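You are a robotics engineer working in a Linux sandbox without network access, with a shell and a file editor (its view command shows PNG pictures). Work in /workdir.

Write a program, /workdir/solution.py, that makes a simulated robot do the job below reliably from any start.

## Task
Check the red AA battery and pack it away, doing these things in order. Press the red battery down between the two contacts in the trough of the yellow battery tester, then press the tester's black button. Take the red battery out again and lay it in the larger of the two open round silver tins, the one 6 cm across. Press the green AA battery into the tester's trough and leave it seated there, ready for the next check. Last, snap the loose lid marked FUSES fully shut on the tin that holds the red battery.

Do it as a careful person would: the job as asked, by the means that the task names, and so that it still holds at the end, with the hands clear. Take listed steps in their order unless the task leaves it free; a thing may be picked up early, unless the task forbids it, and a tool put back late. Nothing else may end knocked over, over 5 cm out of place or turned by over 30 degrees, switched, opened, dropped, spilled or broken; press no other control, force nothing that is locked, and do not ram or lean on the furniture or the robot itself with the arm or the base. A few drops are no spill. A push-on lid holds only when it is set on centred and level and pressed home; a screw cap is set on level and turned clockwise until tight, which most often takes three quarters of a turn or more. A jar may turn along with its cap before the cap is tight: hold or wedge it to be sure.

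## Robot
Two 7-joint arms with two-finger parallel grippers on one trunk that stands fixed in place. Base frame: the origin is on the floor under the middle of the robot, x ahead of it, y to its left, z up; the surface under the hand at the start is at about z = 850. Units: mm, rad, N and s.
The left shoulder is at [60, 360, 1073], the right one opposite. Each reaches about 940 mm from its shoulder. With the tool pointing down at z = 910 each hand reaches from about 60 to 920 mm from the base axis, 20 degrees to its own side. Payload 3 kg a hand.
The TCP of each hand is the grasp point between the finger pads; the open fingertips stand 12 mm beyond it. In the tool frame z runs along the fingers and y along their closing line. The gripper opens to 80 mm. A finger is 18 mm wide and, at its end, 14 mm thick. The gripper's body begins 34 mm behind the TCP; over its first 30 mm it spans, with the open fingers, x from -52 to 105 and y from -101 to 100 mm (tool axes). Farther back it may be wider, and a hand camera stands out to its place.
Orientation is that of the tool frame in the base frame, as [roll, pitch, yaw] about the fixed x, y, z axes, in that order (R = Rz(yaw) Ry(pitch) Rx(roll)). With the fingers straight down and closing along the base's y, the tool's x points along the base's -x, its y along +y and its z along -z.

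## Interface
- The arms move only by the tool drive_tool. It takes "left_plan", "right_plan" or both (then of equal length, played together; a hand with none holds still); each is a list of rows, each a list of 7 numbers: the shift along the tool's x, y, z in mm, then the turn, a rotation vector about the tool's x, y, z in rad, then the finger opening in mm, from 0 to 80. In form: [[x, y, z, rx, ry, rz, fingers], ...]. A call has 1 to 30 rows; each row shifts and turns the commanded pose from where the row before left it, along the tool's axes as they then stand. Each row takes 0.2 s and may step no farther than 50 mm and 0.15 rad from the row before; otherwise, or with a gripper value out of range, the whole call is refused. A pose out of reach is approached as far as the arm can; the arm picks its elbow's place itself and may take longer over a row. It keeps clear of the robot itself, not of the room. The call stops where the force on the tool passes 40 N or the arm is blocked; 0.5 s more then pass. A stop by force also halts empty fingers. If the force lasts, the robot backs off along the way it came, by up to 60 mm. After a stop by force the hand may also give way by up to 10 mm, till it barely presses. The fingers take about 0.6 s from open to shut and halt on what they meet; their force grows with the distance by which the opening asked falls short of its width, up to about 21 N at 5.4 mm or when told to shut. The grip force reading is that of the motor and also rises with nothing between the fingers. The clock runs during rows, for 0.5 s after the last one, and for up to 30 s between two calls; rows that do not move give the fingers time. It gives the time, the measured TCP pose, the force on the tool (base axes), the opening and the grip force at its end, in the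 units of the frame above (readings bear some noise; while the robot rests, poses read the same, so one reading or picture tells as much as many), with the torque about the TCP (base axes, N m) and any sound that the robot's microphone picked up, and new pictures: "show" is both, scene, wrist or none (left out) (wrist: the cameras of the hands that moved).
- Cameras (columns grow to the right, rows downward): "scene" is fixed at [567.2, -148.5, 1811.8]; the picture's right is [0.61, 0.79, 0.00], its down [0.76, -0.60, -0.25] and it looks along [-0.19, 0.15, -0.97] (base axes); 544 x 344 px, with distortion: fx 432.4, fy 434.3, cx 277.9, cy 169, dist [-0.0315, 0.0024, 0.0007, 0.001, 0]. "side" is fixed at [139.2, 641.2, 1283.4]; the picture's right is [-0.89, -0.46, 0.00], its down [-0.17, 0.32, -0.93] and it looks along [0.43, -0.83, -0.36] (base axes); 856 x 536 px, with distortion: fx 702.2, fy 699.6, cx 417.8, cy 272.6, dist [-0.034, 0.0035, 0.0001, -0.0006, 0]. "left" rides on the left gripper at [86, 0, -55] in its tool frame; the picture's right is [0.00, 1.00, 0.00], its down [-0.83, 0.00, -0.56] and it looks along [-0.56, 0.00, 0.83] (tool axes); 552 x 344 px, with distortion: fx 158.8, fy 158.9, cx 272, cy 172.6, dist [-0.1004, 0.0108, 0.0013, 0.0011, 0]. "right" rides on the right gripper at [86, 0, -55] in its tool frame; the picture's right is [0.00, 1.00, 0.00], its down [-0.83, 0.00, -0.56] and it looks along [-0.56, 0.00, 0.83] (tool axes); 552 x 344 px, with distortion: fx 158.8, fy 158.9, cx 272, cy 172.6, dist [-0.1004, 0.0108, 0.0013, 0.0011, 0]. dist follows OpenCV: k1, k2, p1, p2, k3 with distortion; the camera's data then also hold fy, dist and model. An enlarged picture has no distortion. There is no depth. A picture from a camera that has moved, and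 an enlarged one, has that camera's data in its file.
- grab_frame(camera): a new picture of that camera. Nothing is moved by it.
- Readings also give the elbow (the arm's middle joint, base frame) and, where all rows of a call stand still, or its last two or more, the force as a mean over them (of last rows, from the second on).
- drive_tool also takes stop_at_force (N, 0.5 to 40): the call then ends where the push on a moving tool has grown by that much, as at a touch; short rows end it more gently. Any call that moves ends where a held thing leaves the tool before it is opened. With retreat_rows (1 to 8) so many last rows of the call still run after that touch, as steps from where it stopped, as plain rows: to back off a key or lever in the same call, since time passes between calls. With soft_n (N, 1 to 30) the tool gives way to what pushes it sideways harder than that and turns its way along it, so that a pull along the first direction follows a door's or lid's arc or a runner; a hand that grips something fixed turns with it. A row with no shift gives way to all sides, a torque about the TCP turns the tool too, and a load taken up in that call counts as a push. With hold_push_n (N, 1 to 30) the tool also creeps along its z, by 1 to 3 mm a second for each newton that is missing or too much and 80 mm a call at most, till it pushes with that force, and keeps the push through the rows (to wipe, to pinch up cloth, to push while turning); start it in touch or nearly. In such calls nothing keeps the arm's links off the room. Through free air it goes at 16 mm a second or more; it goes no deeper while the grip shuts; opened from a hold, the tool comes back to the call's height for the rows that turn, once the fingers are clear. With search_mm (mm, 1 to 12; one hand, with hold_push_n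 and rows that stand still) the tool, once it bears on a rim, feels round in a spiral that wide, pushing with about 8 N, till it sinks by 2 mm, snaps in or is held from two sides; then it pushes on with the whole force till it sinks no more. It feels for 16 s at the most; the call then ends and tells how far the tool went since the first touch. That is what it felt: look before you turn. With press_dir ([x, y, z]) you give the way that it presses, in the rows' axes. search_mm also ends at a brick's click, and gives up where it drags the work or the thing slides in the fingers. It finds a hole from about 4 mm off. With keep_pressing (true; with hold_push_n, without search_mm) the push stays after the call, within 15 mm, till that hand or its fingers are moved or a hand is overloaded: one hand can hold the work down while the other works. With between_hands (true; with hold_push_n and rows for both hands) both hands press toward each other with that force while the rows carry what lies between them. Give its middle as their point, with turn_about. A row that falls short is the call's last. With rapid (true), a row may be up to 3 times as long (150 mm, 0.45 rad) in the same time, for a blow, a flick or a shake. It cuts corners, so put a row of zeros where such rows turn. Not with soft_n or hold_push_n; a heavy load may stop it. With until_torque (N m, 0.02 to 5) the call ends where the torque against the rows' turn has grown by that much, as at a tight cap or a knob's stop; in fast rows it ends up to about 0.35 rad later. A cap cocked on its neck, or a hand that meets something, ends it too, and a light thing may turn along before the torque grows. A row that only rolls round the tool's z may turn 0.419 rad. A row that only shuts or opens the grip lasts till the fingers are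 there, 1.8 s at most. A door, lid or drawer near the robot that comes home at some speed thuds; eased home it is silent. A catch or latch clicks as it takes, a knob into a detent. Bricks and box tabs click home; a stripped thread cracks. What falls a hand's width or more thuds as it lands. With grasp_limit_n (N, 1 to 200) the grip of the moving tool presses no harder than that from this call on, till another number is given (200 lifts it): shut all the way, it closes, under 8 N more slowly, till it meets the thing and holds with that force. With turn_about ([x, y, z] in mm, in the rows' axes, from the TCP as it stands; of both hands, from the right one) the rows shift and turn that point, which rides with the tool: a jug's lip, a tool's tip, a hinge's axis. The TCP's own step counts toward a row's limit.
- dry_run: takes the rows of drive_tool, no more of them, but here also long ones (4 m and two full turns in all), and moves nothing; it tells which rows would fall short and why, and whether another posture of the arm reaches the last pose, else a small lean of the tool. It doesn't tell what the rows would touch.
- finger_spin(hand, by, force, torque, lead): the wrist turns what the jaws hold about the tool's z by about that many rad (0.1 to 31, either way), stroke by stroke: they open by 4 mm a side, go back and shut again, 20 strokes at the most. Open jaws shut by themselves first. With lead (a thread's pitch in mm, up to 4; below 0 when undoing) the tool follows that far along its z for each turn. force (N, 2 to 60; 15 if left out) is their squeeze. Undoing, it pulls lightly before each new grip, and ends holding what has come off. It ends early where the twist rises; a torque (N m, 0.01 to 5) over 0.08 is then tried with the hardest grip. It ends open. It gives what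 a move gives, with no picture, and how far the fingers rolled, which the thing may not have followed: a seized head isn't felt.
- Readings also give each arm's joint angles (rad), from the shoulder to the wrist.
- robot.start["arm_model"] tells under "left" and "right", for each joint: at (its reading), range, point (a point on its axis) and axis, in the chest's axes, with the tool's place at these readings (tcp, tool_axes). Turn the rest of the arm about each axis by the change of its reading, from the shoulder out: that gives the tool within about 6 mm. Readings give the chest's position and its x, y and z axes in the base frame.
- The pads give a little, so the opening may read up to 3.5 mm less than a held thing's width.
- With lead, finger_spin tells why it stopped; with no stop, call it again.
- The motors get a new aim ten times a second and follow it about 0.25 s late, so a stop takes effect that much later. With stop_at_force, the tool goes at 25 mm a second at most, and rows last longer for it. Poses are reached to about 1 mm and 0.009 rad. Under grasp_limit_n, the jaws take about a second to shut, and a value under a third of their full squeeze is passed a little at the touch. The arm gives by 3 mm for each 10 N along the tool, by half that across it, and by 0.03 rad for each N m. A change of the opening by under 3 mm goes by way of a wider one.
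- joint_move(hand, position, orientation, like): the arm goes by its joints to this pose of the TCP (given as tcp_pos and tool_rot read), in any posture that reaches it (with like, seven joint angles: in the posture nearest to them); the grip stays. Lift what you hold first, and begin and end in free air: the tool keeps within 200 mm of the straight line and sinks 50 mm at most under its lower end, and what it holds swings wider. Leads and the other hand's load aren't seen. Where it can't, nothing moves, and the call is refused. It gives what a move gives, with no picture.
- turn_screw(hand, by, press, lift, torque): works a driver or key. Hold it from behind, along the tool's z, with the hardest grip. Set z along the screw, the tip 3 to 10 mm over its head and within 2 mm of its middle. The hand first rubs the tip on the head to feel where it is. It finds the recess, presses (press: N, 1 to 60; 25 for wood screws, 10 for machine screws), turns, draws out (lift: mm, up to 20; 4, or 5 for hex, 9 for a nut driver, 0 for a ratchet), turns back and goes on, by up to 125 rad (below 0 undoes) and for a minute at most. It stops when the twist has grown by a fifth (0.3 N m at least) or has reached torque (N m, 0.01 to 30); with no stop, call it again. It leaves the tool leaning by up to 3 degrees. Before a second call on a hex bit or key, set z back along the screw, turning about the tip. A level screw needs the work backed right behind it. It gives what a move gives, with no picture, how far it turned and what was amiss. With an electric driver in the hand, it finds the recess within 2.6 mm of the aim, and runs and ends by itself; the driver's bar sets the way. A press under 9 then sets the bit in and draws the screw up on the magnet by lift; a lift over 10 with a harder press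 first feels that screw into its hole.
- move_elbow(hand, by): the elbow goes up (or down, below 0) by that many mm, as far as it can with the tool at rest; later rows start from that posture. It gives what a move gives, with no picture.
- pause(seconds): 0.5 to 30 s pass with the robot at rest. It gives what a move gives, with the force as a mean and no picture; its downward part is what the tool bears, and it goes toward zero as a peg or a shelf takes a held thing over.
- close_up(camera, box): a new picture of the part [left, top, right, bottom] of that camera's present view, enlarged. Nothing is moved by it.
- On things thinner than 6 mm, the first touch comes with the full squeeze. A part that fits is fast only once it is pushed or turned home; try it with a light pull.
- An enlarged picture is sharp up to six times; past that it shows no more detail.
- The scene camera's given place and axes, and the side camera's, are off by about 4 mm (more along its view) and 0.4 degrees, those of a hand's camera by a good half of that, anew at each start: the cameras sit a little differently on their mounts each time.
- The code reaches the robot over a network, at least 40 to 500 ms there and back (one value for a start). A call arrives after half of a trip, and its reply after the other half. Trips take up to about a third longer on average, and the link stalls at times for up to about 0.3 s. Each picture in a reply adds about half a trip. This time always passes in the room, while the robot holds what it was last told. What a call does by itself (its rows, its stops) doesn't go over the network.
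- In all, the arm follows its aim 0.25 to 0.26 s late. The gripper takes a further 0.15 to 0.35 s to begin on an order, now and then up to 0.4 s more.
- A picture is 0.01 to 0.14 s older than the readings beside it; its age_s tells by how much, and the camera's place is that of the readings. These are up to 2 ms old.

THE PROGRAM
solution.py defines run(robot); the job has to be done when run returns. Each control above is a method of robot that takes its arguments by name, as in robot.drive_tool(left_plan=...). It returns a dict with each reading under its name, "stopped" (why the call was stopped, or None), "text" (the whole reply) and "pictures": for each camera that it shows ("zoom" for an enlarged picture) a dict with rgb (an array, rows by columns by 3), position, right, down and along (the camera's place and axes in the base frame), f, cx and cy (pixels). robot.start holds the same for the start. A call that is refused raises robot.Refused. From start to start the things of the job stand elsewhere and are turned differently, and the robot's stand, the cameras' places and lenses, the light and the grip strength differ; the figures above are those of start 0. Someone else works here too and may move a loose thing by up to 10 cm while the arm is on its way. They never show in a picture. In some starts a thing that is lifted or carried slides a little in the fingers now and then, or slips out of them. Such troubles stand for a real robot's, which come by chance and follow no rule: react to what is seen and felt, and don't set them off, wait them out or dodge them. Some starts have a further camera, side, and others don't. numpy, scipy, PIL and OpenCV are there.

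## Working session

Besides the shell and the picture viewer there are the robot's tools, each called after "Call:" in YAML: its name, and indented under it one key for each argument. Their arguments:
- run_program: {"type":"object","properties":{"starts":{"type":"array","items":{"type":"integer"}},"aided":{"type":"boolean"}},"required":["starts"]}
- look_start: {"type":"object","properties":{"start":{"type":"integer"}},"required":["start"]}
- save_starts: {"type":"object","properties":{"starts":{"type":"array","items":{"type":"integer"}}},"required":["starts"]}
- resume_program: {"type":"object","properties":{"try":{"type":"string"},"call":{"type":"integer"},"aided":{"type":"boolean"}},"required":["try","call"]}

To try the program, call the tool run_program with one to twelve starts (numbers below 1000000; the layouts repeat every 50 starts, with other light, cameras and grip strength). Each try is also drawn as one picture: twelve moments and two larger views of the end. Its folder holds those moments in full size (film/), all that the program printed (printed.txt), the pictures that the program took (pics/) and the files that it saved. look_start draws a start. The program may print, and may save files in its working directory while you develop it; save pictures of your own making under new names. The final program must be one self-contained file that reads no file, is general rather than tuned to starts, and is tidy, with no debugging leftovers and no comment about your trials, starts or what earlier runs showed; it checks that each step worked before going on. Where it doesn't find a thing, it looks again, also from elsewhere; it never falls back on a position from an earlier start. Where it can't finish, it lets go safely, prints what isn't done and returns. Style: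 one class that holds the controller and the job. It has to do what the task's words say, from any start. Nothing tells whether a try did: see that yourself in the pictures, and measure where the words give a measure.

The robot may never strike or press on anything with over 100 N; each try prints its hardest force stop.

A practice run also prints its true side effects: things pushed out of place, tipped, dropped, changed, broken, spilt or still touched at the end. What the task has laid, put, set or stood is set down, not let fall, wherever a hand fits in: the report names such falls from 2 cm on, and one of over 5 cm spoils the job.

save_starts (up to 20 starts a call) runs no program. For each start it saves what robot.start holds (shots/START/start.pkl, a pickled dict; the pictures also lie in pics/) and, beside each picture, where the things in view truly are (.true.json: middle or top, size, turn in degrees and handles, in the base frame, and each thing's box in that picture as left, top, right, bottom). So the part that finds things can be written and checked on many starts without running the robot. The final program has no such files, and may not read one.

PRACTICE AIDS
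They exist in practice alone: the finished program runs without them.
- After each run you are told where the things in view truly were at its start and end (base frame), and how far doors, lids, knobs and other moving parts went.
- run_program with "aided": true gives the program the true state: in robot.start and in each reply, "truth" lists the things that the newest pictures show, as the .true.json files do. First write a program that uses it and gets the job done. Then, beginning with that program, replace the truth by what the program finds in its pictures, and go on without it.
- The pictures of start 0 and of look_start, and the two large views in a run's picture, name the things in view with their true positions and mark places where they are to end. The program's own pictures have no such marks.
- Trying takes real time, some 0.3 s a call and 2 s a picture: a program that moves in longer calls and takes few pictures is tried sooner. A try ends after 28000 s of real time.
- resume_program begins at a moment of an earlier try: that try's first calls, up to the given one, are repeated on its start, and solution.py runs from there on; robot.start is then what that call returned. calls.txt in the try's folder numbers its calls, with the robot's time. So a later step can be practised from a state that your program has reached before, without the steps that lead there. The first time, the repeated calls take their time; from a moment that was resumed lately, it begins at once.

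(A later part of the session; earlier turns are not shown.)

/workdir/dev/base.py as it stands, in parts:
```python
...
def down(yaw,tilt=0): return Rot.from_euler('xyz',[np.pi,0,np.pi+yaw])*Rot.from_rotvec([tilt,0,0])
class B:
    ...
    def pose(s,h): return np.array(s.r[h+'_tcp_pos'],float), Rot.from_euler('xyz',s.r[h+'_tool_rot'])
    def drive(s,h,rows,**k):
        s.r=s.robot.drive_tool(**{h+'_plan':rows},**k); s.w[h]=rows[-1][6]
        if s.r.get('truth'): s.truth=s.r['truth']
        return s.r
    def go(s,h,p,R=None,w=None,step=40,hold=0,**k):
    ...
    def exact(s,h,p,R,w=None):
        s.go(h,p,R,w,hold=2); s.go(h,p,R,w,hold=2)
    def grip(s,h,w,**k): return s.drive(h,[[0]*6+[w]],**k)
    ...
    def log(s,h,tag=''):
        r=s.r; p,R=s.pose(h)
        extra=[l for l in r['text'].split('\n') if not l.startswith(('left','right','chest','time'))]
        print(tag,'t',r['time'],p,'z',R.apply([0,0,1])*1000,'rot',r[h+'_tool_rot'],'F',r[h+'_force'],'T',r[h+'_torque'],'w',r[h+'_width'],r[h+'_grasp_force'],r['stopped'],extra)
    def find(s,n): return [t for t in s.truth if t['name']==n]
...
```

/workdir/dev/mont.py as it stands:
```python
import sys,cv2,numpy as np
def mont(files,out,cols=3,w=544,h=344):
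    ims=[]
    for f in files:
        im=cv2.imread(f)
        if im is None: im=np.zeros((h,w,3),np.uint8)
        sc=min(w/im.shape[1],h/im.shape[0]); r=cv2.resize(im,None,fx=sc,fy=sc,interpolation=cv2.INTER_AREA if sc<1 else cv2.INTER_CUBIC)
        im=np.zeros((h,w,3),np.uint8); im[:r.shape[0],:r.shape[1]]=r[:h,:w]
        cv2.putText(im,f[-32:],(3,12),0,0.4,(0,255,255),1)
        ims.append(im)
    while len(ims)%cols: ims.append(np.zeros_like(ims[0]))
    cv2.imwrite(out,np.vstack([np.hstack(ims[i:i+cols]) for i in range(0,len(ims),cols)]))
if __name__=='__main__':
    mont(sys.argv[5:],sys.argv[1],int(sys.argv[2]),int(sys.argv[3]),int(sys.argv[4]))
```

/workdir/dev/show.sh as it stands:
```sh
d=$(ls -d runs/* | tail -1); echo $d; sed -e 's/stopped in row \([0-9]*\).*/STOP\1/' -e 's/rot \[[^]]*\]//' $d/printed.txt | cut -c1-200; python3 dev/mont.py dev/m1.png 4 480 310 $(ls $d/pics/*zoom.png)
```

View /workdir/dev/m1.png

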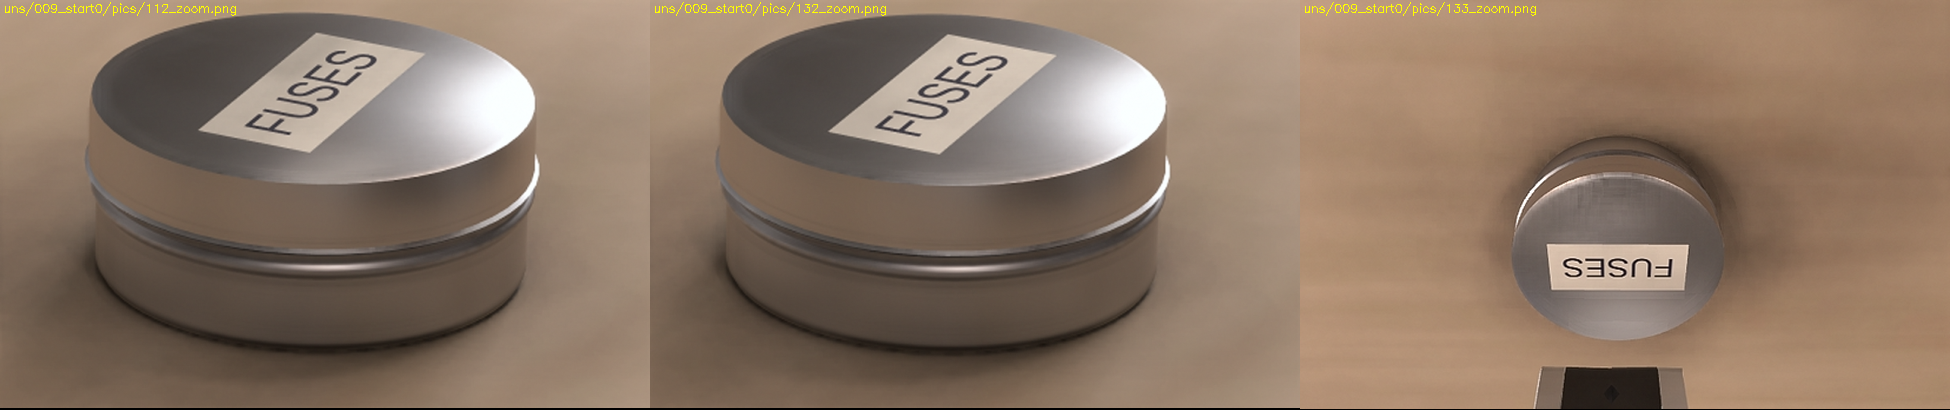

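```bash
cd /workdir; sed -n 44,72p runs/008_start0/calls.txt | tr '\n' ';'; cat dev/base.py > solution.py; cat >> solution.py <<'E'
def tins(b): return [(t['centre'],t['tilt'],t['foot_top_z']) for t in b.truth if 'fuse' in t['name']]
def run(robot):
    b=B(robot); h='right'; b.w[h]=0
    b.drive(h,[[0]*7],show='wrist'); b.log(h); print(tins(b))
    p,R=b.pose(h)
    for push in (1,2,3,4,6,8,10):
        b.go(h,p+[0,0,-push],R,step=1,hold=3); b.log(h,'push %d'%push); 
        b.go(h,p+[0,0,4],R,step=3,hold=3,show='wrist'); b.log(h,'lift'); print(tins(b))
        if b.find('fuse tin')[0]['centre'][2]>863: break
E
```

```text
44 75.2 s drive_tool;45 77.0 s drive_tool;46 79.5 s drive_tool;47 80.0 s grab_frame;48 80.4 s close_up;49 83.1 s drive_tool;50 83.5 s close_up;51 86.4 s drive_tool;52 86.9 s close_up;53 88.4 s drive_tool;54 89.8 s drive_tool;55 91.2 s drive_tool;56 92.5 s drive_tool;57 93.9 s drive_tool;58 94.3 s close_up;59 95.9 s drive_tool;60 97.3 s drive_tool;61 98.6 s drive_tool;62 100.0 s drive_tool;63 101.4 s drive_tool;64 101.8 s close_up;65 103.3 s drive_tool;66 104.7 s drive_tool;67 106.1 s drive_tool;68 107.5 s drive_tool;69 109.3 s drive_tool;70 110.5 s drive_tool;71 111.0 s close_up;72 111.4 s close_up;
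```

Call:
resume_program:
  try: "008_start0"
  call: 56
  aided: true

```text
start 0: the program ran to its end; ended at 126 s after 15 calls; force stops 0; side effects: fuse tin/cap is still touched; picture: runs/010_start0/film.png
truly, at the start (base frame, mm): aa battery middle [571.0, 222.0, 857.0], turned -86.0 degrees; cell tester trough top [611.0, 120.0, 862.0], turned -90.0 degrees; cell tester test button middle [665.0, 89.0, 876.0], slid to -0.0 (shut 0.0, open 5.0); fuse tin middle [524.0, -252.0, 862.0], turned 6.0 degrees; aa battery middle [511.0, 54.0, 857.0], turned 115.0 degrees; cell tester spring contact middle [611.0, 150.0, 869.0], slid to -0.0 (shut 0.0, open 1.0); cell tester middle [644.0, 120.0, 862.0], turned -90.0 degrees; cell tester plunger contact middle [611.0, 88.0, 869.0], slid to 0.0 (shut 0.0, open 7.0); fuse tin lid middle [590.0, -160.0, 856.0], turned -90.0 degrees; kitchen scale tare button middle [764.0, 45.0, 869.0], slid to -0.0 (shut 0.0, open 2.0); pick-up magnet middle [740.0, -30.0, 872.0], turned -90.0 degrees; kitchen scale middle [850.0, 100.0, 859.0], turned -90.0 degrees; aa battery middle [737.0, 400.0, 857.0], turned -82.0 degrees; silver disc tin middle [837.0, -378.0, 871.0], turned -90.0 degrees; steel parts dish middle [925.0, 285.0, 871.0], turned -90.0 degrees; glass bowl middle [799.0, -584.0, 890.0], turned -90.0 degrees
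truly, at the end (base frame, mm): aa battery middle [533.0, -253.0, 866.0], turned 13.0 degrees; cell tester trough top [608.0, 120.0, 862.0], turned -90.0 degrees; cell tester test button middle [662.0, 88.0, 876.0], slid to -0.0 (shut 0.0, open 5.0); fuse tin middle [532.0, -253.0, 866.0], turned 3.0 degrees; aa battery middle [511.0, 54.0, 857.0], turned 115.0 degrees; fuse tin lid middle [532.0, -253.0, 874.0], turned -90.0 degrees; cell tester middle [641.0, 119.0, 862.0], turned -90.0 degrees; cell tester plunger contact middle [608.0, 88.0, 869.0], slid to 0.0 (shut 0.0, open 7.0); aa battery middle [737.0, 400.0, 857.0], turned -82.0 degrees; pick-up magnet middle [740.0, -30.0, 872.0], turned -90.0 degrees; silver disc tin middle [837.0, -378.0, 871.0], turned -90.0 degrees; kitchen scale tare button middle [764.0, 45.0, 869.0], slid to -0.0 (shut 0.0, open 2.0); screw tin lid middle [880.0, 425.0, 867.0], turned -90.0 degrees; screw tin middle [880.0, 425.0, 861.0], turned -90.0 degrees; kitchen scale middle [850.0, 100.0, 859.0], turned -90.0 degrees; steel parts dish middle [925.0, 285.0, 871.0], turned -90.0 degrees
truly, parts that move: cell tester test button slides from 0 (shut) to 5 (open) mm: -0 at the start, -0 to -0 on the way, -0 at the end; cell tester spring contact slides from 0 (shut) to 1 (open) mm: -0 at the start, -0 to -0 on the way, -0 at the end; cell tester plunger contact slides from 0 (shut) to 7 (open) mm: 0 at the start, 0 to 0 on the way, 0 at the end; kitchen scale tare button slides from 0 (shut) to 2 (open) mm: -0 at the start, -0 to -0 on the way, -0 at the end
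0, [850.0, 874.0]), ([535.0, -253.0, 875.0], 0, [869.0, 880.0])]
push 2 t 99.8 [ 533.5 -251.8  879.8] z [  -1.99   -2.6  -999.99] rot [-3.139, -0.002, -3.136] F [-1.3, -0.7, 2.6] T [-0.04, 0.05, -0.01] w 62.5 21.4 None []
lift t 101.5 [ 534.  -252.6  883.2] z [  -1.99   -2.6  -999.99] rot [-3.139, -0.002, -3.136] F [1.1, -0.8, -0.3] T [0.02, -0.01, -0.01] w 62.5 21.1 None []
[([534.0, -252.0, 862.0], 0, [850.0, 874.0]), ([535.0, -253.0, 874.0], 0, [868.0, 880.0])]
push 3 t 104.3 [ 534.5 -252.7  879.9] z [    0.01    -2.59 -1000.  ] rot [-3.139, 0.0, -3.136] F [0.4, 0.6, 2.8] T [-0.02, 0.02, 0.01] w 62.5 21.4 None []
lift t 106.1 [ 533.1 -251.3  882.1] z [  -1.99   -2.6  -999.99] rot [-3.139, -0.002, -3.136] F [-0.6, 0.2, -0.1] T [-0.02, -0.01, -0.02] w 62.5 20.6 None []
[([534.0, -251.0, 862.0], 0, [850.0, 874.0]), ([533.0, -251.0, 873.0], 0, [867.0, 878.0])]
push 4 t 108.8 [ 534.4 -251.7  879.9] z [    0.01    -2.59 -1000.  ] rot [-3.139, 0.0, -3.136] F [-0.6, -0.5, 7.6] T [0.0, 0.03, -0.02] w 62.5 20.9 None []
lift t 110.6 [ 533.6 -253.4  881.4] z [  -6.97   -6.62 -999.95] rot [-3.135, -0.007, -3.137] F [-0.6, 0.1, -0.2] T [-0.03, -0.01, -0.02] w 62.5 20.2 None []
[([534.0, -253.0, 862.0], 0, [850.0, 874.0]), ([534.0, -253.0, 872.0], 1, [866.0, 878.0])]
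push 6 t 113.5 [ 534.5 -252.5  879.3] z [   5.     -0.56 -999.99] rot [-3.141, 0.005, -3.136] F [-0.9, -1.4, 10.6] T [-0.03, -0.02, -0.05] w 62.5 21.1 None []
lift t 115.3 [ 532.5 -252.4  879.8] z [  -4.99   -1.62 -999.99] rot [-3.14, -0.005, -3.136] F [-1.2, -0.6, 0.4] T [-0.02, -0.01, -0.03] w 62.5 21.0 None []
[([533.0, -252.0, 862.0], 0, [850.0, 874.0]), ([533.0, -252.0, 871.0], 0, [865.0, 877.0])]
push 8 t 118.4 [ 535.1 -251.6  877.3] z [  -2.99   -1.61 -999.99] rot [-3.14, -0.003, -3.136] F [-1.4, -0.4, 10.5] T [-0.01, 0.0, -0.02] w 62.5 20.8 None []
lift t 120.4 [ 533.2 -252.5  880. ] z [  -6.99   -1.63 -999.97] rot [-3.14, -0.007, -3.136] F [0.3, -0.3, -0.2] T [0.0, -0.04, 0.01] w 62.5 20.9 None []
[([533.0, -252.0, 862.0], 0, [850.0, 874.0]), ([533.0, -252.0, 873.0], 0, [867.0, 879.0])]
push 10 t 123.9 [ 535.5 -252.1  875.1] z [   7.03   -5.55 -999.96] rot [-3.136, 0.007, -3.136] F [-2.3, -0.5, 10.5] T [0.03, 0.0, 0.01] w 62.5 21.1 None ['heard: snap']
lift t 126.1 [ 532.8 -252.6  879.8] z [  -4.97   -5.62 -999.97] rot [-3.136, -0.005, -3.137] F [-0.3, 0.1, -0.7] T [-0.01, -0.01, -0.04] w 62.5 20.5 None []
[([532.0, -253.0, 866.0], 1, [854.0, 879.0]), ([532.0, -252.0, 874.0], 1, [868.0, 880.0])]
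```

```bash
cd /workdir; bash dev/show.sh 2>&1 | head -30
```

```text
runs/010_start0
 t 93.5 [ 533.9 -252.3  880.5] z [  -1.99   -2.6  -999.99]  F [0.2, 0.3, 0.2] T [0.02, 0.01, -0.04] w 62.5 21.3 None []
[([534.0, -252.0, 862.0], 0, [850.0, 874.0]), ([534.0, -252.0, 871.0], 0, [865.0, 877.0])]
push 1 t 95.3 [ 533.9 -252.3  880. ] z [  -1.99   -2.6  -999.99]  F [-0.4, -0.4, 1.3] T [0.04, 0.01, -0.03] w 62.5 21.1 None []
lift t 97.0 [ 534.4 -252.7  884.1] z [  -1.99   -2.6  -999.99]  F [-0.1, -0.1, 0.3] T [-0.01, -0.01, 0.0] w 62.5 21.0 None []
[([535.0, -253.0, 862.0], 0, [850.0, 874.0]), ([535.0, -253.0, 875.0], 0, [869.0, 880.0])]
push 2 t 99.8 [ 533.5 -251.8  879.8] z [  -1.99   -2.6  -999.99]  F [-1.3, -0.7, 2.6] T [-0.04, 0.05, -0.01] w 62.5 21.4 None []
lift t 101.5 [ 534.  -252.6  883.2] z [  -1.99   -2.6  -999.99]  F [1.1, -0.8, -0.3] T [0.02, -0.01, -0.01] w 62.5 21.1 None []
[([534.0, -252.0, 862.0], 0, [850.0, 874.0]), ([535.0, -253.0, 874.0], 0, [868.0, 880.0])]
push 3 t 104.3 [ 534.5 -252.7  879.9] z [    0.01    -2.59 -1000.  ]  F [0.4, 0.6, 2.8] T [-0.02, 0.02, 0.01] w 62.5 21.4 None []
lift t 106.1 [ 533.1 -251.3  882.1] z [  -1.99   -2.6  -999.99]  F [-0.6, 0.2, -0.1] T [-0.02, -0.01, -0.02] w 62.5 20.6 None []
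[([534.0, -251.0, 862.0], 0, [850.0, 874.0]), ([533.0, -251.0, 873.0], 0, [867.0, 878.0])]
push 4 t 108.8 [ 534.4 -251.7  879.9] z [    0.01    -2.59 -1000.  ]  F [-0.6, -0.5, 7.6] T [0.0, 0.03, -0.02] w 62.5 20.9 None []
lift t 110.6 [ 533.6 -253.4  881.4] z [  -6.97   -6.62 -999.95]  F [-0.6, 0.1, -0.2] T [-0.03, -0.01, -0.02] w 62.5 20.2 None []
[([534.0, -253.0, 862.0], 0, [850.0, 874.0]), ([534.0, -253.0, 872.0], 1, [866.0, 878.0])]
push 6 t 113.5 [ 534.5 -252.5  879.3] z [   5.     -0.56 -999.99]  F [-0.9, -1.4, 10.6] T [-0.03, -0.02, -0.05] w 62.5 21.1 None []
lift t 115.3 [ 532.5 -252.4  879.8] z [  -4.99   -1.62 -999.99]  F [-1.2, -0.6, 0.4] T [-0.02, -0.01, -0.03] w 62.5 21.0 None []
[([533.0, -252.0, 862.0], 0, [850.0, 874.0]), ([533.0, -252.0, 871.0], 0, [865.0, 877.0])]
push 8 t 118.4 [ 535.1 -251.6  877.3] z [  -2.99   -1.61 -999.99]  F [-1.4, -0.4, 10.5] T [-0.01, 0.0, -0.02] w 62.5 20.8 None []
lift t 120.4 [ 533.2 -252.5  880. ] z [  -6.99   -1.63 -999.97]  F [0.3, -0.3, -0.2] T [0.0, -0.04, 0.01] w 62.5 20.9 None []
[([533.0, -252.0, 862.0], 0, [850.0, 874.0]), ([533.0, -252.0, 873.0], 0, [867.0, 879.0])]
push 10 t 123.9 [ 535.5 -252.1  875.1] z [   7.03   -5.55 -999.96]  F [-2.3, -0.5, 10.5] T [0.03, 0.0, 0.01] w 62.5 21.1 None ['heard: snap']
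lift t 126.1 [ 532.8 -252.6  879.8] z [  -4.97   -5.62 -999.97]  F [-0.3, 0.1, -0.7] T [-0.01, -0.01, -0.04] w 62.5 20.5 None []
[([532.0, -253.0, 866.0], 1, [854.0, 879.0]), ([532.0, -252.0, 874.0], 1, [868.0, 880.0])]
ls: cannot access 'runs/010_start0/pics/*zoom.png': No such file or directory
Traceback (most recent call last):
  File "/workdir/dev/mont.py", line 14, in <module>
    mont(sys.argv[5:],sys.argv[1],int(sys.argv[2]),int(sys.argv[3]),int(sys.argv[4]))
    ~~~~^^^^^^^^^^^^^^^^^^^^^^^^^^^^^^^^^^^^^^^^^^^^^^^^^^^^^^^^^^^^^^^^^^^^^^^^^^^^^
  File "/workdir/dev/mont.py", line 12, in mont
```

```bash
cd /workdir; cat dev/base.py > solution.py; cat >> solution.py <<'E'
def tins(b): return [(t['centre'],t['tilt'],t['foot_top_z']) for t in b.truth if 'fuse' in t['name']]
def run(robot):
    b=B(robot); h='right'; b.w[h]=0
    b.drive(h,[[0]*6+[80]],show='wrist'); b.log(h); print(tins(b))
    tin=np.array(b.find('fuse tin')[0]['centre']); R=down(0)
    b.exact(h,[tin[0],tin[1],895],R,80)
    b.go(h,[tin[0],tin[1],881],R,80); b.grip(h,0); b.log(h)
    b.go(h,[tin[0],tin[1],886],R,0,hold=3,show='wrist'); b.log(h); print(tins(b))
E
```

```text
(no output)
```

Call:
resume_program:
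  try: "008_start0"
  call: 86
  aided: true

```text
start 0: the program ran to its end; ended at 141 s after 6 calls; force stops 0; side effects: fuse tin/cap is still touched; picture: runs/011_start0/film.png
truly, at the start (base frame, mm): aa battery middle [571.0, 222.0, 857.0], turned -86.0 degrees; cell tester trough top [611.0, 120.0, 862.0], turned -90.0 degrees; cell tester test button middle [665.0, 89.0, 876.0], slid to -0.0 (shut 0.0, open 5.0); fuse tin middle [524.0, -252.0, 862.0], turned 6.0 degrees; aa battery middle [511.0, 54.0, 857.0], turned 115.0 degrees; cell tester spring contact middle [611.0, 150.0, 869.0], slid to -0.0 (shut 0.0, open 1.0); cell tester middle [644.0, 120.0, 862.0], turned -90.0 degrees; cell tester plunger contact middle [611.0, 88.0, 869.0], slid to 0.0 (shut 0.0, open 7.0); fuse tin lid middle [590.0, -160.0, 856.0], turned -90.0 degrees; kitchen scale tare button middle [764.0, 45.0, 869.0], slid to -0.0 (shut 0.0, open 2.0); pick-up magnet middle [740.0, -30.0, 872.0], turned -90.0 degrees; kitchen scale middle [850.0, 100.0, 859.0], turned -90.0 degrees; aa battery middle [737.0, 400.0, 857.0], turned -82.0 degrees; silver disc tin middle [837.0, -378.0, 871.0], turned -90.0 degrees; steel parts dish middle [925.0, 285.0, 871.0], turned -90.0 degrees; glass bowl middle [799.0, -584.0, 890.0], turned -90.0 degrees
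truly, at the end (base frame, mm): cell tester trough top [608.0, 120.0, 862.0], turned -90.0 degrees; cell tester test button middle [662.0, 88.0, 876.0], slid to -0.0 (shut 0.0, open 5.0); fuse tin middle [536.0, -253.0, 867.0], turned 3.0 degrees; aa battery middle [511.0, 54.0, 857.0], turned 115.0 degrees; fuse tin lid middle [536.0, -253.0, 876.0], turned -90.0 degrees; cell tester middle [641.0, 119.0, 862.0], turned -90.0 degrees; cell tester plunger contact middle [608.0, 88.0, 869.0], slid to 0.0 (shut 0.0, open 7.0); aa battery middle [737.0, 400.0, 857.0], turned -82.0 degrees; pick-up magnet middle [740.0, -30.0, 872.0], turned -90.0 degrees; silver disc tin middle [837.0, -378.0, 871.0], turned -90.0 degrees; kitchen scale tare button middle [764.0, 45.0, 869.0], slid to -0.0 (shut 0.0, open 2.0); screw tin lid middle [880.0, 425.0, 867.0], turned -90.0 degrees; screw tin middle [880.0, 425.0, 861.0], turned -90.0 degrees; kitchen scale middle [850.0, 100.0, 859.0], turned -90.0 degrees; steel parts dish middle [925.0, 285.0, 871.0], turned -90.0 degrees; glass bowl middle [799.0, -584.0, 890.0], turned -90.0 degrees
truly, parts that move: cell tester test button slides from 0 (shut) to 5 (open) mm: -0 at the start, -0 to -0 on the way, -0 at the end; cell tester spring contact slides from 0 (shut) to 1 (open) mm: -0 at the start, -0 to -0 on the way, -0 at the end; cell tester plunger contact slides from 0 (shut) to 7 (open) mm: 0 at the start, 0 to 0 on the way, 0 at the end; kitchen scale tare button slides from 0 (shut) to 2 (open) mm: -0 at the start, -0 to -0 on the way, -0 at the end
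 t 133.6 [ 533.8 -252.1  915.9] z [  -7.01   -1.57 -999.97] rot [-3.14, -0.007, 3.138] F [0.2, 0.3, 0.3] T [0.02, 0.01, -0.04] w 80.1 0.1 None []
[([535.0, -252.0, 862.0], 0, [850.0, 874.0]), ([535.0, -252.0, 871.0], 0, [865.0, 876.0])]
 t 139.4 [ 534.2 -252.3  880.4] z [  -2.01    3.59 -999.99] rot [3.138, -0.002, -3.138] F [-0.2, -0.2, -0.9] T [-0.01, -0.01, 0.04] w 62.4 20.9 None []
 t 140.9 [ 535.  -252.9  885.9] z [   4.99   -1.62 -999.99] rot [-3.14, 0.005, 3.136] F [-0.8, 0.2, -0.5] T [-0.02, -0.01, 0.02] w 62.4 21.1 None []
[([536.0, -253.0, 867.0], 0, [855.0, 880.0]), ([536.0, -253.0, 876.0], 0, [870.0, 882.0])]
```

```bash
cd /workdir; df -h . | tail -1; cat > dev/calsim.py <<'E'
import numpy as np
from scipy.spatial.transform import Rotation as Rot
np.set_printoptions(precision=2,suppress=True)
def down(yaw): return Rot.from_euler('xyz',[np.pi,0,np.pi+yaw])
M=np.array([[0,1,0],[-.8275,0,-.5615],[-.5615,0,.8275]]).T
def cam(tcp,R): return tcp+R.apply([86,0,-55]), R.as_matrix()@M
cor=np.array([[-20,-27,0],[-20,27,0],[20,27,0],[20,-27,0.]])
def meas(views,x,noise):
    out=[]
    for i,(tcp,R) in enumerate(views):
        p,C=cam(tcp+noise[i,:3],Rot.from_rotvec(noise[i,3:])*R)
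        p=p+C@x[:3]; C=C@Rot.from_rotvec(x[3:6]).as_matrix()
        P=Rot.from_rotvec([0,0,x[9]]).apply(cor)+x[6:9]
        q=(P-p)@C; out.append(q[:,:2]/q[:,2:]*500)
    return np.concatenate(out).ravel()
def evalv(V):
    views=[(np.array(t,float),Rot.from_rotvec(np.radians([a,b,0]))*down(np.radians(y))) for y,a,b,t in V]
    n=len(views); z=np.zeros((n,6)); f0=meas(views,np.zeros(10),z)
    for (t,R),m in zip(views,f0.reshape(n,4,2)):
        u=m/500; r2=(u**2).sum(1,keepdims=True); px=u*(1-.1*r2+.0108*r2**2)*158.8+[272,172]
        body=np.array([[x,y,-34] for x in(-52,105) for y in(-101,100)])
        print(px.min(0),px.max(0),'lowest body',(t+R.apply(body))[:,2].min().round(),'wrist',(t+R.apply([0,0,-207]))[:2].round())
    J=np.array([(meas(views,np.eye(10)[i]*1e-5,z)-f0)/1e-5 for i in range(10)]).T
    N=np.array([(meas(views,np.zeros(10),np.eye(6*n)[i].reshape(n,6)*1e-5)-f0)/1e-5 for i in range(6*n)]).T
    S=N@np.diag(np.tile([.07**2]*3+[.0002**2]*3,n))@N.T+.15**2*np.eye(len(f0))
    pr=np.diag(1/np.array([2,2,3,.005,.005,.005,100,100,5,1])**2)
    Cv=np.linalg.inv(J.T@np.linalg.inv(S)@J+pr); s=np.sqrt(np.diag(Cv)); s[[3,4,5,9]]*=57.3; print('sd',s)
evalv([(0,0,0,(-10,40,55)),(-90,0,-18,(-50,-10,60)),(-140,0,0,(-40,10,80)),(-45,0,0,(-30,30,160))])
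evalv([(0,0,-15,(10,40,65)),(-90,0,-16,(-50,-20,60)),(-140,0,12,(-50,0,80)),(-45,0,0,(-30,30,160))])
evalv([(20,0,-15,(0,40,75)),(-60,-10,-16,(-20,-10,130)),(-140,0,12,(-60,0,70))])
E
python3 dev/calsim.py
cat dev/base.py > solution.py; cat >> solution.py <<'E'
def run(robot):
    b=B(robot); h='right'
    p0,R0=b.pose(h)
    for z in (866,930,1050):
      for az in (0.2,0.7):
        for d in (760,780,800,820):
            p=np.array([60+d*np.cos(az),-360+d*np.sin(az),z]); R=down(np.pi/2)
            r=robot.dry_run(right_plan=[list(map(float,R0.inv().apply(p-p0)))+list(map(float,(R0.inv()*R).as_rotvec()))+[80]])
            print(z,az,d,r['text'][:150].replace('\n',' | '))
    print(r)
E
```

```text
/dev/vda        252G  1.6G   80G   2% /
[194.37 173.3 ] [258.85 206.61] lowest body 89.0 wrist [-10.  40.]
[282.01 133.03] [326.22 189.14] lowest body 61.0 wrist [-114.  -10.]
[271.82 109.14] [342.4  174.27] lowest body 114.0 wrist [-40.  10.]
[251.16 143.3 ] [293.3  179.71] lowest body 194.0 wrist [-30.  30.]
sd [0.2  0.25 0.32 0.04 0.09 0.15 0.1  0.12 0.37 0.18]
[182.03 132.45] [257.66 169.46] lowest body 71.0 wrist [-44.  40.]
[284.81 122.57] [331.97 181.42] lowest body 65.0 wrist [-107.  -20.]
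[283.23  75.83] [367.47 155.67] lowest body 83.0 wrist [-7.  0.]
[251.16 143.3 ] [293.3  179.71] lowest body 194.0 wrist [-30.  30.]
sd [0.11 0.22 0.19 0.04 0.05 0.08 0.08 0.08 0.25 0.09]
[204.56 110.45] [273.29 164.8 ] lowest body 73.0 wrist [-54.  40.]
[247.82  89.06] [301.96 140.88] lowest body 117.0 wrist [-77.  25.]
[291.51  66.25] [384.36 156.25] lowest body 73.0 wrist [-17.   0.]
sd [0.23 0.33 0.32 0.05 0.14 0.13 0.11 0.11 0.46 0.19]
```

Call:
run_program:
  starts: [0]
  aided: true

```text
start 0: the program ran to its end; ended at 7 s after 24 calls; force stops 0; side effects: none; picture: runs/012_start0/film.png
truly, at the start (base frame, mm): aa battery middle [571.0, 222.0, 857.0], turned -86.0 degrees; cell tester trough top [611.0, 120.0, 862.0], turned -90.0 degrees; cell tester test button middle [665.0, 89.0, 876.0], slid to -0.0 (shut 0.0, open 5.0); fuse tin middle [524.0, -252.0, 862.0], turned 6.0 degrees; aa battery middle [511.0, 54.0, 857.0], turned 115.0 degrees; cell tester spring contact middle [611.0, 150.0, 869.0], slid to -0.0 (shut 0.0, open 1.0); cell tester middle [644.0, 120.0, 862.0], turned -90.0 degrees; cell tester plunger contact middle [611.0, 88.0, 869.0], slid to 0.0 (shut 0.0, open 7.0); fuse tin lid middle [590.0, -160.0, 856.0], turned -90.0 degrees; kitchen scale tare button middle [764.0, 45.0, 869.0], slid to -0.0 (shut 0.0, open 2.0); pick-up magnet middle [740.0, -30.0, 872.0], turned -90.0 degrees; kitchen scale middle [850.0, 100.0, 859.0], turned -90.0 degrees; aa battery middle [737.0, 400.0, 857.0], turned -82.0 degrees; silver disc tin middle [837.0, -378.0, 871.0], turned -90.0 degrees; steel parts dish middle [925.0, 285.0, 871.0], turned -90.0 degrees; glass bowl middle [799.0, -584.0, 890.0], turned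 -90.0 degrees
truly, at the end (base frame, mm): aa battery middle [571.0, 222.0, 857.0], turned -86.0 degrees; cell tester trough top [611.0, 120.0, 862.0], turned -90.0 degrees; cell tester test button middle [665.0, 89.0, 876.0], slid to -0.0 (shut 0.0, open 5.0); fuse tin middle [524.0, -252.0, 862.0], turned 6.0 degrees; aa battery middle [511.0, 54.0, 857.0], turned 115.0 degrees; cell tester spring contact middle [611.0, 150.0, 869.0], slid to -0.0 (shut 0.0, open 1.0); cell tester middle [644.0, 120.0, 862.0], turned -90.0 degrees; cell tester plunger contact middle [611.0, 88.0, 869.0], slid to 0.0 (shut 0.0, open 7.0); fuse tin lid middle [590.0, -160.0, 856.0], turned -90.0 degrees; kitchen scale tare button middle [764.0, 45.0, 869.0], slid to -0.0 (shut 0.0, open 2.0); pick-up magnet middle [740.0, -30.0, 872.0], turned -90.0 degrees; kitchen scale middle [850.0, 100.0, 859.0], turned -90.0 degrees; aa battery middle [737.0, 400.0, 857.0], turned -82.0 degrees; silver disc tin middle [837.0, -378.0, 871.0], turned -90.0 degrees; steel parts dish middle [925.0, 285.0, 871.0], turned -90.0 degrees; glass bowl middle [799.0, -584.0, 890.0], turned -90.0 degrees
truly, parts that move: cell tester test button slides from 0 (shut) to 5 (open) mm: -0 at the start, -0 to -0 on the way, -0 at the end; cell tester spring contact slides from 0 (shut) to 1 (open) mm: -0 at the start, -0 to -0 on the way, -0 at the end; cell tester plunger contact slides from 0 (shut) to 7 (open) mm: 0 at the start, 0 to 0 on the way, 0 at the end; kitchen scale tare button slides from 0 (shut) to 2 (open) mm: -0 at the start, -0 to -0 on the way, -0 at the end
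 1: the arm would meet the other arm; short by 149.0 mm and 0.471 rad; no clear posture reaches the last pose from here)', 'truth': [{'name': 'aa battery', 'centre': [571.0, 222.0, 857.0], 'size': [50.0, 14.0, 15.0], 'yaw': -86.0, 'tilt': 0, 'foot_top_z': [850.0, 864.0]}, {'name': 'cell tester trough', 'top': [611.0, 120.0, 862.0], 'size': [56.0, 16.0], 'yaw': -90.0}, {'name': 'cell tester test button', 'centre': [665.0, 89.0, 876.0], 'handles': [[665.0, 89.0, 879.0]], 'moves': 'slides', 'axis': [0.0, 0.0, -1.0], 'now': -0.0, 'shut_open': [0.0, 5.0]}, {'name': 'fuse tin', 'centre': [524.0, -252.0, 862.0], 'size': [62.0, 62.0, 24.0], 'yaw': 6.0, 'tilt': 0, 'foot_top_z': [850.0, 874.0]}, {'name': 'aa battery', 'centre': [511.0, 54.0, 857.0], 'size': [50.0, 14.0, 15.0], 'yaw': 115.0, 'tilt': 0, 'foot_top_z': [850.0, 864.0]}, {'name': 'cell tester spring contact', 'centre': [611.0, 150.0, 869.0], 'moves': 'slides', 'axis': [0.0, 1.0, 0.0], 'now': -0.0, 'shut_open': [0.0, 1.0]}, {'name': 'cell tester', 'centre': [644.0, 120.0, 862.0], 'size': [90.0, 92.0, 24.0], 'yaw': -90.0, 'tilt': 0, 'foot_top_z': [850.0, 874.0]}, {'name': 'cell tester plunger contact', 'centre': [611.0, 88.0, 869.0], 'moves': 'slides', 'axis': [0.0, 1.0, 0.0], 'now': 0.0, 'shut_open': [0.0, 7.0]}, {'name': 'fuse tin lid', 'centre': [590.0, -160.0, 856.0], 'size': [63.0, 63.0, 11.0], 'yaw': -90.0, 'tilt': 0, 'foot_top_z': [850.0, 861.0]}, {'name': 'kitchen scale tare button', 'centre': [764.0, 45.0, 869.0], 'handles': [[764.0, 45.0, 871.0]], 'moves': 'slides', 'axis': [0.0, 0.0, -1.0], 'now': -0.0, 'shut_open': [0.0, 2.0]}, {'name': 'pick-up magnet', 'centre': [740.0, -30.0, 872.0], 'size': [25.0, 25.0, 45.0], 'yaw': -90.0, 'tilt': 0, 'foot_top_z': [850.0, 895.0]}, {'name': 'kitchen scale', 'centre': [850.0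, 100.0, 859.0], 'size': [170.0, 220.0, 18.0], 'yaw': -90.0, 'tilt': 0, 'foot_top_z': [850.0, 868.0]}, {'name': 'aa battery', 'centre': [737.0, 400.0, 857.0], 'size': [50.0, 14.0, 15.0], 'yaw': -82.0, 'tilt': 13, 'foot_top_z': [848.0, 866.0]}, {'name': 'silver disc tin', 'centre': [837.0, -378.0, 871.0], 'size': [40.0, 40.0, 19.0], 'yaw': -90.0, 'tilt': 0, 'foot_top_z': [862.0, 881.0]}, {'name': 'steel parts dish', 'centre': [925.0, 285.0, 871.0], 'size': [150.0, 146.0, 42.0], 'yaw': -90.0, 'tilt': 0, 'foot_top_z': [850.0, 892.0]}, {'name': 'glass bowl', 'centre': [799.0, -584.0, 890.0], 'size': [105.0, 105.0, 56.0], 'yaw': -90.0, 'tilt': 0, 'foot_top_z': [862.0, 918.0]}], 'pictures': {}}
```

```bash
cd /workdir; d=$(ls -d runs/* | tail -1); cut -c1-900 $d/printed.txt
```

```text
866 0.2 760 every row is in reach
866 0.2 780 every row is in reach
866 0.2 800 every row is in reach
866 0.2 820 right hand would fall short: row 1 (row 1: the arm is stretched; short by 16.0 mm and 0.052 rad; no clear posture reaches the last pose from here; it 
866 0.7 760 right hand would fall short: row 1 (row 1: the arm would meet the other arm; short by 109.0 mm and 0.332 rad; no clear posture reaches the last pose f
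866 0.7 780 right hand would fall short: row 1 (row 1: the arm would meet the other arm; short by 126.0 mm and 0.367 rad; no clear posture reaches the last pose f
866 0.7 800 right hand would fall short: row 1 (row 1: the arm would meet the other arm; short by 141.0 mm and 0.401 rad; no clear posture reaches the last pose f
866 0.7 820 right hand would fall short: row 1 (row 1: the arm would meet the other arm; short by 158.0 mm and 0.436 rad; no clear posture reaches the last pose f
930 0.2 760 every row is in reach
930 0.2 780 every row is in reach
930 0.2 800 every row is in reach
930 0.2 820 right hand would fall short: row 1 (row 1: the arm is stretched; short by 19.0 mm and 0.07 rad; no clear posture reaches the last pose from here; it d
930 0.7 760 right hand would fall short: row 1 (row 1: the arm would meet the other arm; short by 109.0 mm and 0.349 rad; no clear posture reaches the last pose f
930 0.7 780 right hand would fall short: row 1 (row 1: the arm would meet the other arm; short by 124.0 mm and 0.384 rad; no clear posture reaches the last pose f
930 0.7 800 right hand would fall short: row 1 (row 1: the arm would meet the other arm; short by 140.0 mm and 0.419 rad; no clear posture reaches the last pose f
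930 0.7 820 right hand would fall short: row 1 (row 1: the arm would meet the other arm; short by 156.0 mm and 0.471 rad; no clear posture reaches the last pose f
1050 0.2 760 every row is in reach
1050 0.2 780 every row is in reach
1050 0.2 800 right hand would fall short: row 1 (row 1: the arm is stretched; short by 18.0 mm and 0.087 rad; no clear posture reaches the last pose from here; it 
1050 0.2 820 right hand would fall short: row 1 (row 1: the arm is stretched; short by 39.0 mm and 0.175 rad; no clear posture reaches the last pose from here; it 
1050 0.7 760 right hand would fall short: row 1 (row 1: the arm would meet the other arm; short by 105.0 mm and 0.349 rad; no clear posture reaches the last pose f
1050 0.7 780 right hand would fall short: row 1 (row 1: the arm would meet the other arm; short by 120.0 mm and 0.384 rad; no clear posture reaches the last pose f
1050 0.7 800 right hand would fall short: row 1 (row 1: the arm would meet the other arm; short by 136.0 mm and 0.419 rad; no clear posture reaches the last pose f
1050 0.7 820 right hand would fall short: row 1 (row 1: the arm would meet the other arm; short by 149.0 mm and 0.471 rad; no clear posture reaches the last pose f
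{'stopped': None, 'text': 'right hand would fall short: row 1 (row 1: the arm would meet the other arm; short by 149.0 mm and 0.471 rad; no clear posture reaches the last pose from here)', 'right hand would fall short': 'row 1 (row 1: the arm would meet the other arm; short by 149.0 mm and 0.471 rad; no clear posture reaches the last pose from here)', 'truth': [{'name': 'aa battery', 'centre': [571.0, 222.0, 857.0], 'size': [50.0, 14.0, 15.0], 'yaw': -86.0, 'tilt': 0, 'foot_top_z': [850.0, 864.0]}, {'name': 'cell tester trough', 'top': [611.0, 120.0, 862.0], 'size': [56.0, 16.0], 'yaw': -90.0}, {'name': 'cell tester test button', 'centre': [665.0, 89.0, 876.0], 'handles': [[665.0, 89.0, 879.0]], 'moves': 'slides', 'axis': [0.0, 0.0, -1.0], 'now': -0.0, 'shut_open': [0.0, 5.0]}, {'name': 'fuse tin', 'centre': [524.0, -252.0, 862.0], 'size': [62.0, 62.0, 24.0], 'yaw': 6.0, 'tilt': 0, 'foot
```

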